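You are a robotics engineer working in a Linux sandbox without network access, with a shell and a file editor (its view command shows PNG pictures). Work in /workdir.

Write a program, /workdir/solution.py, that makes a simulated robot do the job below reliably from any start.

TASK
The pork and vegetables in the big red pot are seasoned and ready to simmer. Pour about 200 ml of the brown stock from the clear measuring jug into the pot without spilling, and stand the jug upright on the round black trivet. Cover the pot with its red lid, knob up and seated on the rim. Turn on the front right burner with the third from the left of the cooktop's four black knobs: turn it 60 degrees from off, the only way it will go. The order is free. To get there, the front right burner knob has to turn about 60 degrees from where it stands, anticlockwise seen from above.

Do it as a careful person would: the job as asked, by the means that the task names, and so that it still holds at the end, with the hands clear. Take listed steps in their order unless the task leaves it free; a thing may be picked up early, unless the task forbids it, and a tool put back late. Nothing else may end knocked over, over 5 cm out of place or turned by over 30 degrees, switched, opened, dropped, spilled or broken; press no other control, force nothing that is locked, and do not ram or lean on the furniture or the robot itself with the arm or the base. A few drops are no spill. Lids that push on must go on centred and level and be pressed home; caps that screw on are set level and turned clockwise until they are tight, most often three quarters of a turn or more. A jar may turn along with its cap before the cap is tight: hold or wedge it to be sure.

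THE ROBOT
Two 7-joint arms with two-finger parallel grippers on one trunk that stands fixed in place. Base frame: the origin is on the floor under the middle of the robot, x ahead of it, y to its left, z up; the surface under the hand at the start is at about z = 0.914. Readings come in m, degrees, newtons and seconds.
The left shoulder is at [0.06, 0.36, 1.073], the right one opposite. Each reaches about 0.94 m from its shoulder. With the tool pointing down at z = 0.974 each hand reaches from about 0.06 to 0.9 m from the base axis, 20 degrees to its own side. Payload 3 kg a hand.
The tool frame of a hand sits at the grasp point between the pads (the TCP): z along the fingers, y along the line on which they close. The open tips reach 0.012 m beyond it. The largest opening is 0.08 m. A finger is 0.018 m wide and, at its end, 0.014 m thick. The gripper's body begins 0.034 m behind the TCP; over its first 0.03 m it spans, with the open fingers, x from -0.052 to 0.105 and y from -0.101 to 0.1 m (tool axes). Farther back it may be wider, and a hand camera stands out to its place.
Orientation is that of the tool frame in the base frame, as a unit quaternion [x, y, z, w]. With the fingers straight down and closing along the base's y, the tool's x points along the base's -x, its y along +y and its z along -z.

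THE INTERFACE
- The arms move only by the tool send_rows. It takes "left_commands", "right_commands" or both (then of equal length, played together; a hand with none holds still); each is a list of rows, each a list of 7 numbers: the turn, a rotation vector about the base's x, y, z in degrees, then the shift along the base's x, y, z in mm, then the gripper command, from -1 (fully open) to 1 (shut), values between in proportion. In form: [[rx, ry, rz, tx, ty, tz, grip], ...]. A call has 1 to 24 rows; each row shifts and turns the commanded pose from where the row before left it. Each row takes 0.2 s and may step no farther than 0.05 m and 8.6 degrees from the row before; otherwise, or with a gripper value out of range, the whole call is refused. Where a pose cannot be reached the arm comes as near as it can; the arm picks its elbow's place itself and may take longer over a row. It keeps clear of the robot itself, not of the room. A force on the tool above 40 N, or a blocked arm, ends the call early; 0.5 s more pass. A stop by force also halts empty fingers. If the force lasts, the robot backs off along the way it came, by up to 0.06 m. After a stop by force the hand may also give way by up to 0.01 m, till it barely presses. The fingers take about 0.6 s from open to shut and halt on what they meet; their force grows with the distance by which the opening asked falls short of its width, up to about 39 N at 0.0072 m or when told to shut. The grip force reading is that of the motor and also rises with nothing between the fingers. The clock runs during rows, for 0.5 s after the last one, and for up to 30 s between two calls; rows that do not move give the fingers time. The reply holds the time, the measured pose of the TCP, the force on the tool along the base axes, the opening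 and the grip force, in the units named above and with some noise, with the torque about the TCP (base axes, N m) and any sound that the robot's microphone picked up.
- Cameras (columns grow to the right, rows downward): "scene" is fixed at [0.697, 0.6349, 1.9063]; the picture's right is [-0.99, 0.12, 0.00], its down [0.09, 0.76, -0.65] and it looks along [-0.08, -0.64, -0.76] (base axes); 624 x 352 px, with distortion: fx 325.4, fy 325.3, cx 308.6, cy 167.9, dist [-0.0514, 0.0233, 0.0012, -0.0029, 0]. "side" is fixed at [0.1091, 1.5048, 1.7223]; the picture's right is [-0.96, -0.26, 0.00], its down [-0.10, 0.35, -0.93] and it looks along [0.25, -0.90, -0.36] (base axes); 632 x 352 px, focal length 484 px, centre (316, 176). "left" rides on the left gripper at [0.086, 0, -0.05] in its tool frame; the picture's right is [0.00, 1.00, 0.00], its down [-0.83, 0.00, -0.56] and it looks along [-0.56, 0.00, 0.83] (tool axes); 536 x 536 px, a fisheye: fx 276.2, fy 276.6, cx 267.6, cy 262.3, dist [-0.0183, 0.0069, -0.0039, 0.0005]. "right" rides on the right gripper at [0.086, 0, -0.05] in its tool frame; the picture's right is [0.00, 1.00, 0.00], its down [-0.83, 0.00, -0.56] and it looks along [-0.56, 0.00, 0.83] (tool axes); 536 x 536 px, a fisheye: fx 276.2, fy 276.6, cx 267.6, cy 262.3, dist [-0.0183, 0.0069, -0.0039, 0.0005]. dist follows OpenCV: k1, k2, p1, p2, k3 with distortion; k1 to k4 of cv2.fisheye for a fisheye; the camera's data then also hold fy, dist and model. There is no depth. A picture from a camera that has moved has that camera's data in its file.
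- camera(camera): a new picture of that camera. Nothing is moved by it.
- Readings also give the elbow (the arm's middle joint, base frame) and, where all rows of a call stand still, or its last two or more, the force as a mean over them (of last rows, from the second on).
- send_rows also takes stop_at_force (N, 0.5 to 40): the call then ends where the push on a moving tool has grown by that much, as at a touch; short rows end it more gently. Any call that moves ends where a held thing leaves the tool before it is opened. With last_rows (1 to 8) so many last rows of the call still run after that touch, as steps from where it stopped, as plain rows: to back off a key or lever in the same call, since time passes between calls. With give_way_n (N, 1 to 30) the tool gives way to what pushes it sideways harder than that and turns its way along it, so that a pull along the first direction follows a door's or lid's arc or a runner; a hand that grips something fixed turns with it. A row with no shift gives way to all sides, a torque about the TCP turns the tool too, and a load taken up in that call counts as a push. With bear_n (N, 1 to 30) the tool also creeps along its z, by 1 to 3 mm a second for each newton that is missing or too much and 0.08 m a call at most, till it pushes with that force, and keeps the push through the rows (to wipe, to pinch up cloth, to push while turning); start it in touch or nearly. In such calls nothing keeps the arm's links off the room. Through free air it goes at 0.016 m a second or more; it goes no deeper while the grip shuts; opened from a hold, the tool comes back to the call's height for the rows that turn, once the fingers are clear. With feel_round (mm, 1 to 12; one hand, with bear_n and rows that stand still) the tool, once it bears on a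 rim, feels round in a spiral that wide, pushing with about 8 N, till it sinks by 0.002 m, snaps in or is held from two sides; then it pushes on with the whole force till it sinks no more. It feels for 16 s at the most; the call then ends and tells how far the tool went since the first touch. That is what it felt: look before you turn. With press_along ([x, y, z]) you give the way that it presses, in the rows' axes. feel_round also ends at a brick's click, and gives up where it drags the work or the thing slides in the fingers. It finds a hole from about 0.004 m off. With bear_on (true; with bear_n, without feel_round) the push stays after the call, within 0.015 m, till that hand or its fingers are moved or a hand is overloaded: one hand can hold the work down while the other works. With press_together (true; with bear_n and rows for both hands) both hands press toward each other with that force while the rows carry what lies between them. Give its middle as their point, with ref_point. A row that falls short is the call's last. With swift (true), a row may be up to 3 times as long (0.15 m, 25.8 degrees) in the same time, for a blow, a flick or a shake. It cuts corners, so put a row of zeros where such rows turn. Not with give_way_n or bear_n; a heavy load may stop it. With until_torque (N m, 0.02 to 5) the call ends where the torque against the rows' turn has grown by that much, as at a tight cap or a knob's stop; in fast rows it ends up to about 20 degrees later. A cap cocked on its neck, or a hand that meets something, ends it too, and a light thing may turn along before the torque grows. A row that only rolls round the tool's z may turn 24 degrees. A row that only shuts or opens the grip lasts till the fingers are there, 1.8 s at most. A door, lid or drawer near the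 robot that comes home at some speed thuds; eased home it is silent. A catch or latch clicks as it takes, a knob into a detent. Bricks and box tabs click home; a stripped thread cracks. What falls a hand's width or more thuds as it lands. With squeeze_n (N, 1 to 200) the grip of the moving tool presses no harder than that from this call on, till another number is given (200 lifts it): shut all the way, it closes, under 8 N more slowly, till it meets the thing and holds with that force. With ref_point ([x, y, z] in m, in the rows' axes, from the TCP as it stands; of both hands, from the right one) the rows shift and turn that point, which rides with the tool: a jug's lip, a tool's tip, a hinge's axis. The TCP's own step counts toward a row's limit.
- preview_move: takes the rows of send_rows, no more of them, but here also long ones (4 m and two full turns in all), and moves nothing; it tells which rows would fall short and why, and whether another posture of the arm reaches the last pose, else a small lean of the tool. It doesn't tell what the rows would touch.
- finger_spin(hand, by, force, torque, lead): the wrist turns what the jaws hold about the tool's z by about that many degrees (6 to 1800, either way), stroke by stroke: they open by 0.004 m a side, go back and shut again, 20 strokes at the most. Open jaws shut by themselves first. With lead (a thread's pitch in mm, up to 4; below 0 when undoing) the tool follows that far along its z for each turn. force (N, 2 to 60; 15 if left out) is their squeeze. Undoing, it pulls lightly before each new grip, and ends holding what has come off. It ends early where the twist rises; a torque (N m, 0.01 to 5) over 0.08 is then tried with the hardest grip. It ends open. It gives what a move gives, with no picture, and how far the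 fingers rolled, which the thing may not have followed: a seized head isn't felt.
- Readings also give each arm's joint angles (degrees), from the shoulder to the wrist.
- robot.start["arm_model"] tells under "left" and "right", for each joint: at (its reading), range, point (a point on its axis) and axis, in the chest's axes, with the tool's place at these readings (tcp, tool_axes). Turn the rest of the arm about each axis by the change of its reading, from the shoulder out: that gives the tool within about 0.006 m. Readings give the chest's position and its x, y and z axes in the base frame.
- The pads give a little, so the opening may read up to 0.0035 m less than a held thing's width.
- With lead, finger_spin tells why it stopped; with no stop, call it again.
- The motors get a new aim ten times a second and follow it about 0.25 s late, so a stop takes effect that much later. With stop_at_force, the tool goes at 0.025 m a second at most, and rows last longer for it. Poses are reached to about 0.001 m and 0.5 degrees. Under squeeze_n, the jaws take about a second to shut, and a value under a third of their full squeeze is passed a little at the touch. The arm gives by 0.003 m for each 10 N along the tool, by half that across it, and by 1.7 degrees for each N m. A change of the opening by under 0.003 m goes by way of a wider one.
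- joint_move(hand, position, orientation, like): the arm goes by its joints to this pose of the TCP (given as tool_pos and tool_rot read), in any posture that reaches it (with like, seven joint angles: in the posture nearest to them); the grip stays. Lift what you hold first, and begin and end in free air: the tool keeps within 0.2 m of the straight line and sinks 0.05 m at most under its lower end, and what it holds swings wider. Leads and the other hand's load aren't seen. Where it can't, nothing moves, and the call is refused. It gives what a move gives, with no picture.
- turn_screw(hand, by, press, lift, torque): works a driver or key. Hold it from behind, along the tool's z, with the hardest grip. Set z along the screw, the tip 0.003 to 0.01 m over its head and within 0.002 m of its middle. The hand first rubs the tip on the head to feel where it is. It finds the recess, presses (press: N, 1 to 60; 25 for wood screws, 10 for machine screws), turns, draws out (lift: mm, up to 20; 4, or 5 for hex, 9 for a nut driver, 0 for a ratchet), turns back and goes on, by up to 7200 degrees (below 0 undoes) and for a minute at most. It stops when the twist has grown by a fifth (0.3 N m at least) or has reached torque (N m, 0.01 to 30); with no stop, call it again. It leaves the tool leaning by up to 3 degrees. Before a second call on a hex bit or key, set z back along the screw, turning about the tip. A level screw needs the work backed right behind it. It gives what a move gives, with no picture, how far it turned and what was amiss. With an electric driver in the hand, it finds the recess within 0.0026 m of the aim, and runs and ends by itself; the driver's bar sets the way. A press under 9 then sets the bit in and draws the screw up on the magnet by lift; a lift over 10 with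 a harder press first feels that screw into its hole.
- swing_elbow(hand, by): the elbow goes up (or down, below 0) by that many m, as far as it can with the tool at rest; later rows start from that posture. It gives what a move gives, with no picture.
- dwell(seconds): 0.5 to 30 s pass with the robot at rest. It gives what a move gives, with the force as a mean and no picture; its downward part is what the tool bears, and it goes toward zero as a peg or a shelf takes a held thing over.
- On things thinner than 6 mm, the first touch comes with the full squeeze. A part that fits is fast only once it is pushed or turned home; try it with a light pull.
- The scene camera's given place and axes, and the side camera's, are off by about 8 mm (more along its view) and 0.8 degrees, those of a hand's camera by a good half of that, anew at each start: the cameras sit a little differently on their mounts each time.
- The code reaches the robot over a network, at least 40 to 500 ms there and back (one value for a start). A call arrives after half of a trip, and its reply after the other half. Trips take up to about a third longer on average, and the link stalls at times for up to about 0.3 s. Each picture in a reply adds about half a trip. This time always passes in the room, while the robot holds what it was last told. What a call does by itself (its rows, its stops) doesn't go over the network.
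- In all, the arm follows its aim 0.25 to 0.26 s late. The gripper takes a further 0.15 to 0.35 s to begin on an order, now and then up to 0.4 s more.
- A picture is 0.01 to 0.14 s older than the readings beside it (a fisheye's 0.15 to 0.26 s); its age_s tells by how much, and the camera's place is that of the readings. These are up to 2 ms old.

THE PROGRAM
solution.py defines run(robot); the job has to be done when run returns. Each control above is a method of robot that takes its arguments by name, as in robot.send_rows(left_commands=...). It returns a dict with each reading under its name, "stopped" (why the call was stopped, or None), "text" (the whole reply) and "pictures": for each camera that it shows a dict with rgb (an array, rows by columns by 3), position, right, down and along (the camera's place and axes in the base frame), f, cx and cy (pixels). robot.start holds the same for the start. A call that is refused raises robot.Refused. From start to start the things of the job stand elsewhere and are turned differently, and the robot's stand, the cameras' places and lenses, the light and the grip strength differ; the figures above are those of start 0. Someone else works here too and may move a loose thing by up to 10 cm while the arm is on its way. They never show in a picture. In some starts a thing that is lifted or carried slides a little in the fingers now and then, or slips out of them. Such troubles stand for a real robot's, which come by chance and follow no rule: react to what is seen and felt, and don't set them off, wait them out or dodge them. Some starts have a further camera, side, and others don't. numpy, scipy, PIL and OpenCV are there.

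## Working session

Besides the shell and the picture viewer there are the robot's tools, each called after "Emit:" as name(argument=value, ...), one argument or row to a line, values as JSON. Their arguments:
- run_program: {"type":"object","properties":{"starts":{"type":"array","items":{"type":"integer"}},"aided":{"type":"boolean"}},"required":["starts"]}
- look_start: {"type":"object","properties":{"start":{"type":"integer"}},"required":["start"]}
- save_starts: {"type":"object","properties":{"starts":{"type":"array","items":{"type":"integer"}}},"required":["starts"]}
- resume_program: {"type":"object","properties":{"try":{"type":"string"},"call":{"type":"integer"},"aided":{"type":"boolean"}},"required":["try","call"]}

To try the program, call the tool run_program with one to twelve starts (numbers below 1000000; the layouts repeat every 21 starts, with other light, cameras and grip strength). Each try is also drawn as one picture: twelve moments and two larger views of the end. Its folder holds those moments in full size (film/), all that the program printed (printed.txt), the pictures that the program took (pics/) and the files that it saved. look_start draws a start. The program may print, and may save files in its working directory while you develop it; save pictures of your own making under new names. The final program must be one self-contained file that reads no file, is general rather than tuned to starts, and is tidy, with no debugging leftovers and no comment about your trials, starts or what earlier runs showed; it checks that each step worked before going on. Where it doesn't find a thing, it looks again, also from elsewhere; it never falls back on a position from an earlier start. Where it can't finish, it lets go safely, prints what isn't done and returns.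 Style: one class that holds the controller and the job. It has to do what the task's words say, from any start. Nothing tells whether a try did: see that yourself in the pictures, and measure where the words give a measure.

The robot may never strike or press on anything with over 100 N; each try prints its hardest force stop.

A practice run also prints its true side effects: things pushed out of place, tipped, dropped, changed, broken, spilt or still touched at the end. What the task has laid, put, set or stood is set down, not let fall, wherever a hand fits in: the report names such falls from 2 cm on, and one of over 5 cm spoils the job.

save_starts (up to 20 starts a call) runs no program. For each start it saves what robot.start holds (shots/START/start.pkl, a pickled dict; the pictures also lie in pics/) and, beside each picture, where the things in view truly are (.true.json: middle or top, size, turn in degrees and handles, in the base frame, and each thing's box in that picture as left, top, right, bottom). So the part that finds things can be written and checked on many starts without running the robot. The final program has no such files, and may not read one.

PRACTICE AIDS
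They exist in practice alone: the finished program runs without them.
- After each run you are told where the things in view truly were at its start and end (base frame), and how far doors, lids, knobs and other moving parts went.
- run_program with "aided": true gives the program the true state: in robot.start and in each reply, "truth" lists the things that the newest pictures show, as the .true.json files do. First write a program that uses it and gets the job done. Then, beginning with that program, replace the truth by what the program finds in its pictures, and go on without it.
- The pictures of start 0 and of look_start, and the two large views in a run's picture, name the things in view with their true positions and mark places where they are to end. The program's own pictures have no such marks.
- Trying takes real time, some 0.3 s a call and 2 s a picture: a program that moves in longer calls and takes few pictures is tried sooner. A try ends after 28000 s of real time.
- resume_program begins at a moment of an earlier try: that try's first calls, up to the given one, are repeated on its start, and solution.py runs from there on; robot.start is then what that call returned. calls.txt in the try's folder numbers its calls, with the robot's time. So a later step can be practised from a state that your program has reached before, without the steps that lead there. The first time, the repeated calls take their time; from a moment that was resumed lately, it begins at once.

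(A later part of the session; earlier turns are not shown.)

```bash
cd /workdir/dev; cat collect.py; cat spy.py; cat mk.sh; cat fake.py; cat lab.py
```

```text
    # ---- dev: aided job that collects pictures
    def T(self,n): return self.truth[n]
    def jug_true(self):
        t=self.T('stock jug'); ax=np.array(t['centre'])-0.0145*way(t['yaw']); ax[2]=t['foot_top_z'][0]; return ax,wrap(t['yaw']+180)
    def view(self,name,cam,rot):
        self.travel(cam-rot@CAMERA,rot); self.snap(name)
    def jp(self,point,target,rot):
        p,R=self.held; return target-rot@R.T@(p+R@point),rot@R.T
    def carry(self,point,target,rot,**how):
        p,R=self.held; return self.move(*self.jp(point,target,rot),about=p+R@point,**how)
    def hold(self,pose,ax,head):
        p,R=pose; self.held=R.T@(ax-p),R.T@tipped(head)
    def job(self):
        self.park_left()
        self.view('A',[0.47,-0.27,1.33],hand(0,-10,0)); self.view('B',[0.50,-0.16,1.31],hand(0,0,-90))
        self.view('C',[0.45,0.08,1.28],hand(15,40)); self.view('D',[0.55,-0.15,1.32],hand(-5,45))
        ax,head=self.jug_true(); h=self.bearing(ax)-50
        self.view('J0',ax+[0,0,0.33],hand(h,22)); ax,head=self.jug_true()
        self.view('J1',ax+0.11*way(h-60)+0.31*UP,hand(h,10)); self.view('J2',ax+0.11*way(h+60)+0.31*UP,hand(h,10)); self.view('J3',ax-0.11*way(h)+0.31*UP,hand(h,40))
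        ax,head=self.jug_true(); goal=self.bearing(ax)-65; self.grip(0.07)
        if abs(wrap(head-goal))>15:
            head=goal+wrap(head-goal); roll=0 if head>goal else 180
            for i in range(3):
                g=ax+tipped(head)@JUG_GRASP; R=hand(head,0,roll); self.hold((g,R),ax,head)
                spin=[self.jp(np.zeros(3),ax,tipped(hh)) for hh in np.linspace(head,goal,4)]
                self.travel(g+0.11*UP,R,then=spin); self.move(g+0.045*UP,rest=1); self.snap('T0'); a2,h2=self.jug_true()
                if np.linalg.norm(a2-ax)<0.004: break
                ax,head=a2,head+wrap(h2-head); self.shift(0.07*UP)
            self.move(g,step=0.01,rest=1); self.snap('T1'); self.grip(0); self.mine='stock jug'; self.hold(self.pose(),ax,head)
            for hh in np.linspace(head,goal,3)[1:]: self.carry(np.zeros(3),ax,tipped(hh),step=0.01,turn=5); self.show_held()
            self.grip(0.07); self.shift(0.09*UP); a2,h2=self.jug_true(); print('   spun: off',np.round(1000*(a2-ax)),round(wrap(h2-goal)))
            ax,head=a2,h2; self.view('K0',ax+0.33*UP,hand(head,22)); self.mine=None
        for i in range(3):
            ax,head=self.jug_true(); g=ax+tipped(head)@JUG_GRASP; R=hand(head,90); self.hold((g,R),ax,head); toe=ax+tipped(head)@JUG_TOE
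            self.travel(g-0.05*way(head)+0.08*UP,hand(head,65),then=[(g-0.04*way(head),R),(g,R),self.jp(JUG_TOE,toe,tipped(head,33)),self.jp(JUG_TOE,toe+0.18*UP,tipped(head,33))]); self.snap('S0')
            if np.linalg.norm(self.jug_true()[0]-ax)>0.004: continue
            self.move(g-0.04*way(head),R,rest=1); self.snap('S1')
            if np.linalg.norm(self.jug_true()[0]-ax)<0.004: break
        self.move(g,R,step=0.01,rest=1); self.snap('S2'); self.grip(0); self.mine='stock jug'; self.snap('S3'); self.hold(self.pose(),ax,head)
        self.carry(JUG_TOE,toe,tipped(head,33),step=0.008,turn=2.5); self.show_held()
        self.carry(JUG_TOE,toe+0.02*UP,tipped(head,33),step=0.008); print('weight',self.weigh(1)); self.show_held(); self.snap('U0')
        self.carry(JUG_TOE,toe+0.18*UP,tipped(head,33),step=0.018); self.show_held()
        pot=np.array(self.T('red pot rim')['top']); h=self.bearing(pot)-10
        lip=lambda t: pot-0.065*way(h)+(0.080-0.0016*(min(t,64)-44))*UP
        near=pot-0.17*way(h)+0.15*UP,tipped(h,38)
        self.make_room(self.jp(JUG_LIP,*near),self.jp(JUG_LIP,lip(44),tipped(h,44)),self.jp(JUG_LIP,lip(69),tipped(h,69)))
        self.carry(JUG_LIP,*near,step=0.02,turn=3,rest=1); self.snap('P0'); self.show_held()
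        pot=np.array(self.T('red pot rim')['top'])
        self.carry(JUG_LIP,lip(44),tipped(h,44),step=0.014,turn=2,rest=1); self.snap('P1'); self.show_held()
        self.pour(lip,h)
        self.carry(JUG_LIP,pot-0.18*way(h)+0.16*UP,tipped(h,35),step=0.018,turn=3); self.show_held()
        tr=np.array(self.T('trivet')['centre']); tr[2]=TRIVET_TOP; 
        plan=lambda h:[self.jp(JUG_TOE,tr+tipped(h)@JUG_TOE+0.035*UP,tipped(h,30)),self.jp(JUG_TOE,tr+tipped(h)@JUG_TOE,tipped(h,30)),self.jp(np.zeros(3),tr,tipped(h)),self.jp(np.zeros(3),tr-0.04*way(h),tipped(h))]
        h=max(self.bearing(tr)+np.array([-40,-30,-52,-64]),key=lambda h:min(self.posture(plan(h))[0],20)); toe=tr+tipped(h)@JUG_TOE; print('trivet heading',h-self.bearing(tr))
        near=tr+[0,-0.15,0.15],tipped(h-5,32)
        self.make_room(self.jp(JUG_TOE,*near))
        self.carry(JUG_TOE,*near,step=0.024,turn=3,rest=1); self.make_room(self.jp(JUG_TOE,tr-0.02*way(h)-0.09*way(h+90)+0.05*UP,tipped(h,30)),*plan(h)); self.snap('V0'); self.show_held()
        tr=np.array(self.T('trivet')['centre']); tr[2]=TRIVET_TOP
        self.carry(JUG_TOE,tr-0.02*way(h)-0.09*way(h+90)+0.05*UP,tipped(h,30),step=0.018,turn=3,rest=1); self.make_room(*plan(h)); self.snap('W0'); self.weigh(1); self.show_held()
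        if SAG and int(self.T('pot lid')['centre'][1]*1000)%3==0:
            print('   INDUCED SAG'); self.carry(JUG_TOE,tr-0.02*way(h)-0.09*way(h+90)+0.05*UP,tipped(h,8),turn=2,rest=3); self.show_held()
        for i in range(3):
            tr=np.array(self.T('trivet')['centre']); tr[2]=TRIVET_TOP; toe=tr+tipped(h)@JUG_TOE
            self.carry(JUG_TOE,toe+0.035*UP,tipped(h,30),step=0.018,turn=3,rest=1); self.snap('V1'); self.weigh(2); self.show_held()
            if np.linalg.norm(tr[:2]-self.T('trivet')['centre'][:2])<0.004: break
        self.carry(JUG_TOE,toe-0.008*UP,tipped(h,30),step=0.004,stop_at_force=2.5); self.show_held()
        p,R=self.pose(); toe2=p+R@(self.held[0]+self.held[1]@JUG_TOE); print('   landed',np.round(1000*(toe2-toe),1))
        for t in (15,0):
            p,R=self.pose(); toe2=p+R@(self.held[0]+self.held[1]@JUG_TOE)
            self.carry(JUG_TOE,toe2,tipped(h,t),step=0.005,turn=1.5,bear_n=1.5,press_along=[0,0,-1]); self.show_held()
        self.now=self.robot.send_rows(right_commands=[[0,0,0,0,0,0,self.jaws]]*8,bear_n=3,press_along=[0,0,-1]); self.show_held(); print('   height',self.pose()[0][2]-TRIVET_TOP)
        self.grip(0.07); self.shift(-0.04*way(h),step=0.012,rest=1); self.snap('V2'); print('   jug off',np.round(1000*(self.jug_true()[0]-tr)))
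        self.shift(0.09*UP); self.view('V3',tr+0.33*UP-0.05*way(h),hand(h,35)); self.mine=None
        self.grip(0.08)
        pot=np.array(self.T('red pot rim')['top']); h=self.bearing(pot)-5
        self.view('Q0',pot-0.14*way(h)+0.25*UP,hand(h,50))
        lid=np.array(self.T('pot lid')['handles'][0]); R=hand(self.bearing(lid)-55,55); z=R[:,2]
        self.view('L0',lid+[-0.02,0.03,0.27],hand(self.bearing(lid)-50,38))
        for i in range(3):
            lid=np.array(self.T('pot lid')['handles'][0]); self.travel(lid-0.05*z+0.02*UP,R,then=[(lid,R),(lid+[0,0.03,0.19],R)],slack=0.012); self.snap('L1')
            if np.linalg.norm(lid-self.T('pot lid')['handles'][0])<0.003: break
        self.move(lid,R,step=0.01,rest=1); self.snap('L2'); self.grip(0); self.mine='pot lid'
        self.shift([0,0.006,0.02],step=0.006); print('weight',self.weigh(0.5)); self.show_lid()
        self.shift([0,0.03,0.17],step=0.02); self.show_lid()
        pot=np.array(self.T('red pot rim')['top']); h=self.bearing(pot)-12; R=hand(h,55)
        self.make_room((pot-0.22*way(h)+0.12*UP,R),(pot+0.06*UP,R))
        self.move(pot-0.22*way(h)+0.12*UP,R,step=0.022,turn=3,rest=1); self.snap('M0'); self.show_lid()
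        pot=np.array(self.T('red pot rim')['top'])
        self.move(pot-0.09*way(h)+0.088*UP,R,step=0.018,rest=1); self.snap('M1'); self.show_lid()
        pot=np.array(self.T('red pot rim')['top'])
        self.move(pot+0.072*UP,R,step=0.015,rest=1); self.snap('M2'); self.show_lid()
        off=np.array(self.T('red pot rim')['top'])-self.T('pot lid')['centre']; off[2]=0; self.shift(off); self.show_lid()
        self.shift(-0.022*UP,step=0.003,stop_at_force=14); self.show_lid()
        self.grip(0.08); self.shift(-0.08*R[:,2],rest=1); self.snap('M3'); print('   lid',self.T('pot lid')['centre'],self.T('pot lid')['foot_top_z'],pot); self.mine=None
        kn=np.array(self.T('front right burner knob')['centre']); self.grip(0.035)
        self.view('N0',kn+[-0.06,0.12,0.31],hand(0,35))
        g=np.r_[kn[:2],0.941]; R=hand(-45,15,0); V=hand(-45,-15,0)
        self.travel(kn+[-0.06,0.09,0.24],hand(-45,0,0))
        self.view('N1',kn+[-0.035,0.035,0.20],V)
        self.travel(g-0.05*R[:,2],R,then=[(g,R),(g,hand(15,15,0))],slack=0.01); self.snap('N2')
        self.move(g,R,step=0.006,stop_at_force=5); self.grip(0,20)
        self.move(self.pose()[0],hand(15,15,0),turn=4,rest=1); self.grip(0.035)
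        self.shift(-0.05*self.pose()[1][:,2],rest=1); self.snap('N3')
        self.shift([-0.03,0.03,0.06]); self.view('N4',kn+[-0.035,0.035,0.20],V)
        self.travel([0.5,-0.2,1.25],hand(-20,0,0))
    def pour(self,lip,h):
        if not POUR:
            if FAKE: self.carry(JUG_LIP,lip(69),tipped(h,69)); self.carry(JUG_LIP,lip(44),tipped(h,44))
            return
        self.carry(JUG_LIP,lip(50),tipped(h,50),step=0.01,turn=1.5); w0=self.weigh(6); print('w0',w0); self.show_held(); t=61.5
        for i in range(3):
            self.carry(JUG_LIP,lip(t),tipped(h,t),step=0.01,turn=2,rest=8); self.show_held(); self.snap('R%d'%i)
            self.carry(JUG_LIP,lip(50),tipped(h,50),step=0.01,turn=3); out=(w0-self.weigh(6))/0.00981; print('POUR tilt',t,'out',out); self.show_held()
            if out>185: break
            t+=min(4,(200-out)/25)
    def show_held(self):
        t=self.T('stock jug'); p,R=self.pose(); hp,hR=self.held; J=R@hR
        print('      jug in hand: centre %s handle %s tilt %s (meant %.0f) w %.4f'%(np.round(1000*(J.T@(t['centre']-p-R@hp))),np.round(1000*(J.T@(t['handles'][0]-p-R@hp))),t['tilt'],np.degrees(np.arccos(min(1,J[2,2]))),self.now['right_gripper_width']),'Mh %.3f'%(np.dot(self.now['right_moment'],R[:,1])),'dc %.4f'%np.dot(t['centre']-p,np.cross(UP,R[:,1])))
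    def show_lid(self):
        t=self.T('pot lid'); p,R=self.pose(); print('      lid in hand',np.round(1000*(t['handles'][0]-p),1),np.round(1000*(t['centre']-p),1),t['tilt'],t['foot_top_z'],'w',self.now['right_gripper_width'])
    mine=None; count=0
    def snap(self,name):
        r=self.robot.camera(camera='right'); print('      snap',name)
        if FAKE: return
        pic=dict(r['pictures']['right']); pic['truth']=dict(self.truth); pic['seen']=[t['name'] for t in r['truth']]; pic['tool']=self.pose(); pic['opening']=self.now['right_gripper_width']; pic['held']=getattr(self,'held',None)
        self.count+=1; pickle.dump(pic,open('snap_%02d_%s.pkl'%(self.count,name),'wb'))
    @property
    def truth(self): return self.robot.truth


import pickle, time as _time
class Spy:
    """dev only: logs every call"""
    def __init__(s,robot):
        s.r=robot; s.start=robot.start; s.Refused=robot.Refused; s.truth={}; s.t0=_time.time(); s.cook=None; s.note(robot.start); s.lim=np.array(robot.start['arm_model']['right']['range'])
    def note(s,r):
        for t in r.get('truth') or []:
            o=s.truth.get(t['name']); k='centre' if 'centre' in t else 'top'
            if o and np.linalg.norm(np.subtract(o[k],t[k]))>0.004 and t['name'] in('stock jug','pot lid','trivet','cast iron pot') and getattr(s.cook,'mine',None)!=t['name']: print('!!!! MOVED',t['name'],o[k],o.get('yaw'),t[k],t.get('yaw'))
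            s.truth[t['name']]=t
    def __getattr__(s,name):
        def call(**k):
            r=getattr(s.r,name)(**k); s.note(r)
            if 'right_tool_pos' in r:
                q=np.array(r['right_joint angles']); m=np.minimum(q-s.lim[:,0],s.lim[:,1]-q).min()
                print('%5.1f %4.0f %-4s'%(r['clock'],_time.time()-s.t0,name[:4]),np.round(r['right_tool_pos'],4),'F',r['right_wrist_force'],'M',r['right_moment'],'mF',r.get('right_mean force',''),'g',r['right_grasp_force'],'w',r['right_gripper_width'],'q',np.round(q).astype(int),'m%d'%m,'elb %.3f'%r['right_elbow'][1],'BAD' if m<4 or r['right_elbow'][1]<-0.40 else '',r['stopped'] or '',r.get('sound','') or '',flush=True)
                for key in r:
                    if 'short' in key or 'note' in key or 'heard' in key: print('     ',key,r[key])
            pass
            return r
        return call
#!/bin/bash
cd /workdir; (cat dev/head.py dev/motion.py dev/collect.py dev/spy.py; cat <<F
FAKE=False; POUR=$1; SAG=1
import contextlib
def run(robot):
    spy=Spy(robot); c=Cook(spy); spy.cook=c
    with open('log.txt','w') as f, contextlib.redirect_stdout(f):
        try: c.job()
        except (RuntimeError,robot.Refused) as e: print('FAILED',e)
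    print(''.join(l for l in open('log.txt') if any(k in l for k in('FAILED','!!!!','POUR','INDUCED'))))
F
) > solution.py
import sys,pickle,json,glob,io,contextlib,numpy as np,copy
from scipy.spatial.transform import Rotation
sys.path.insert(0,'dev')
from kin import Arm
class Fake:
    class Refused(Exception): pass
    def __init__(s,n,jit=0,seed=0):
        s.start=pickle.load(open(f'shots/{n}/start.pkl','rb')); s.arm=Arm(s.start,'right'); s.q=np.radians(s.start['right_joint angles']); s.p,s.R=s.arm.fk(s.q)[:2]; s.t=0; s.w=0.08
        s.truth={}
        for f in glob.glob(f'shots/{n}/pics/*.true.json'):
            for t in json.load(open(f))['things']: s.truth[t['name']]=t
        rng=np.random.default_rng(seed)
        if jit:
            pot=s.truth['red pot rim']['top']
            for k in('stock jug','pot lid','trivet'):
                t=s.truth[k]; a=rng.uniform(0,6.3); d=np.array([np.cos(a),np.sin(a),0])*jit; c=t['centre']+d
                c[0]=np.clip(c[0],pot[0]-0.45,pot[0]-0.29); c[1]=max(c[1],pot[1]-0.054); d=c-t['centre']; t['centre']=list(c)
                if 'handles' in t: t['handles']=[list(t['handles'][0]+d)]
            s.truth['stock jug']['yaw']=rng.uniform(-180,180)
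        s.start['truth']=list(s.truth.values()); s.worst=dict(m=99,elb=0,err=0,post=9,left=9,hand=9); s.swiv=0; s.hook=None
    def reply(s):
        p,R,P,A=s.arm.fk(s.q)
        if s.hook: s.hook(p,R)
        return {'clock':s.t,'right_tool_pos':list(p),'right_tool_rot':list(Rotation.from_matrix(R).as_quat()),'right_joint angles':list(np.degrees(s.q)),'right_elbow':list(P[3]),'right_wrist_force':[0,0,0],'right_mean force':[0,0,0],'right_moment':[0,0,0],'right_grasp_force':0,'right_gripper_width':s.w,'stopped':None,'left_tool_pos':[0,0,0],'truth':list(s.truth.values())}
    def check(s,e):
        p,R,P,A=s.arm.fk(s.q); w=s.worst; L=np.linspace(P[3],P[4],5)[:,:2]
        w['m']=min(w['m'],np.degrees(np.minimum(s.q-s.arm.lim[:,0],s.arm.lim[:,1]-s.q).min())); w['elb']=min(w['elb'],P[3][1]); w['err']=max(w['err'],e)
        w['post']=min(w['post'],np.linalg.norm(L,axis=1).min()); w['left']=min(w['left'],np.linalg.norm(L-[0.06,0.36],axis=1).min())
        C=np.array([[x,y,z] for x in(-0.052,0.052) for y in(-0.1,0.1) for z in(-0.034,-0.1)]+[[0.105,y,-0.05] for y in(-0.03,0.03)])@R.T+p
        w['hand']=min(w['hand'],min(C[:,1].min(),P[4][1]-0.08)-(s.truth['red pot rim']['top'][1]-0.19))
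    def send_rows(s,right_commands=None,left_commands=None,**k):
        rows=right_commands or []; assert len(rows)<=24
        for r in rows:
            assert np.linalg.norm(r[:3])<=8.6 and np.linalg.norm(r[3:6])<=50,r
            s.p=s.p+np.array(r[3:6])/1000; s.R=Rotation.from_rotvec(r[:3],degrees=True).as_matrix()@s.R; s.q,e=s.arm.ik(s.p,s.R,s.q,margin=0,it=15); s.check(e); s.w=(1-r[6])*0.04
        s.t+=0.2*len(rows)+0.8; return s.reply()
    def joint_move(s,hand,position,orientation,like):
        s.p=np.array(position); s.R=Rotation.from_quat(orientation).as_matrix(); q0=s.q; q1,e=s.arm.ik(s.p,s.R,np.radians(like))
        for u in np.linspace(0,1,9)[1:]: s.q=q0+u*(q1-q0); s.check(e)
        s.t+=1.1+np.abs(q1-q0).max()*1.2; s.swiv+=1; return s.reply()
    def dwell(s,seconds): s.t+=seconds+0.7; return s.reply()
    def camera(s,camera): s.t+=0.3; return {'truth':list(s.truth.values())}
if __name__=='__main__':
    src=''.join(open(f'dev/{n}.py').read() for n in('head','motion','collect','spy')); G={'FAKE':True,'POUR':(),'SAG':0}; exec(src,G)
    jit=float(sys.argv[1])
    for n in map(int,sys.argv[2:]) if len(sys.argv)>2 else range(21):
        f=Fake(n,jit,n); spy=G['Spy'](f); c=G['Cook'](spy); spy.cook=c; buf=io.StringIO(); err=''
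        def hook(p,R):
            if c.mine=='stock jug' and getattr(c,'held',None) is not None and f.w<0.01:
                J=R@c.held[1]; o=p+R@c.held[0]; t=dict(f.truth['stock jug']); t['centre']=list(o+J@[-0.0145,0,0.072]); t['yaw']=np.degrees(np.arctan2(J[1,0],J[0,0]))+180; f.truth['stock jug']=t
            if c.mine=='pot lid' and f.w<0.01:
                t=dict(f.truth['pot lid']); t['centre']=list(p-[0,0,0.029]); f.truth['pot lid']=t
        f.hook=hook
        with contextlib.redirect_stdout(buf):
            try: c.job()
            except RuntimeError as e: err=str(e)
        print(n,'t %.0f swiv %d'%(f.t,f.swiv),{k:round(float(v),3) for k,v in f.worst.items()},err)
        if len(sys.argv)==3: print(buf.getvalue())
import sys,pickle,glob,os,time,numpy as np,cv2,warnings
from PIL import Image
G={}
exec(''.join(open(f'/workdir/dev/{n}.py').read() for n in ('head','motion','vision','find') if os.path.exists(f'/workdir/dev/{n}.py')),G)
globals().update({k:v for k,v in G.items() if not k.startswith('__')})
class R0: start=pickle.load(open('/workdir/shots/0/start.pkl','rb'))
RUNS=sorted(glob.glob('/workdir/runs/012_*')+glob.glob('/workdir/runs/013_*'))
class Run:
    def __init__(s,d):
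        s.d=d; s.n=d.split('start')[-1]; s.c=Cook(R0); s.cache={}
        if not os.path.exists(d+'/shift.npy'):
            P=[pickle.load(open(f,'rb')) for f in glob.glob(d+'/snap*.pkl')]; np.save(d+'/shift.npy',np.median([p['tool'][0]+p['tool'][1]@CAMERA-p['position'] for p in P],0))
        s.c.camera_shift=np.load(d+'/shift.npy')
        if os.path.exists(d+'/mount.npy'): s.c.mount=np.load(d+'/mount.npy')
    def __getitem__(s,k):
        if k not in s.cache:
            f=sorted(glob.glob(f'{s.d}/snap_*_{k}.pkl'))
            if not f: return None
            p=pickle.load(open(f[-1],'rb')); s.cache[k]=s.c.develop(p,p['opening'])
        return s.cache[k]
    def pics(s,ks): return [s[k] for k in ks.split() if s[k] is not None]
def runs(): return (Run(d) for d in RUNS)
def jug(p):
    t=p['truth']['stock jug']; ax=np.array(t['centre'])-0.0145*way(t['yaw']); ax[2]=t['foot_top_z'][0]; return ax,wrap(t['yaw']+180)
def mont(ims,cols,name='m',labels=None):
    ims=[np.ascontiguousarray(np.clip(np.nan_to_num(i),0,255).astype(np.uint8)) for i in ims]; ims=[np.ascontiguousarray(np.dstack([i]*3)) if i.ndim==2 else i for i in ims]
    for i,l in zip(ims,labels or []): cv2.putText(i,str(l),(3,12),0,0.45,(255,255,0),1)
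    while len(ims)%cols: ims.append(ims[0]*0)
    Image.fromarray(np.vstack([np.hstack(ims[i:i+cols]) for i in range(0,len(ims),cols)])).save(f'/workdir/v/{name}.png')
```

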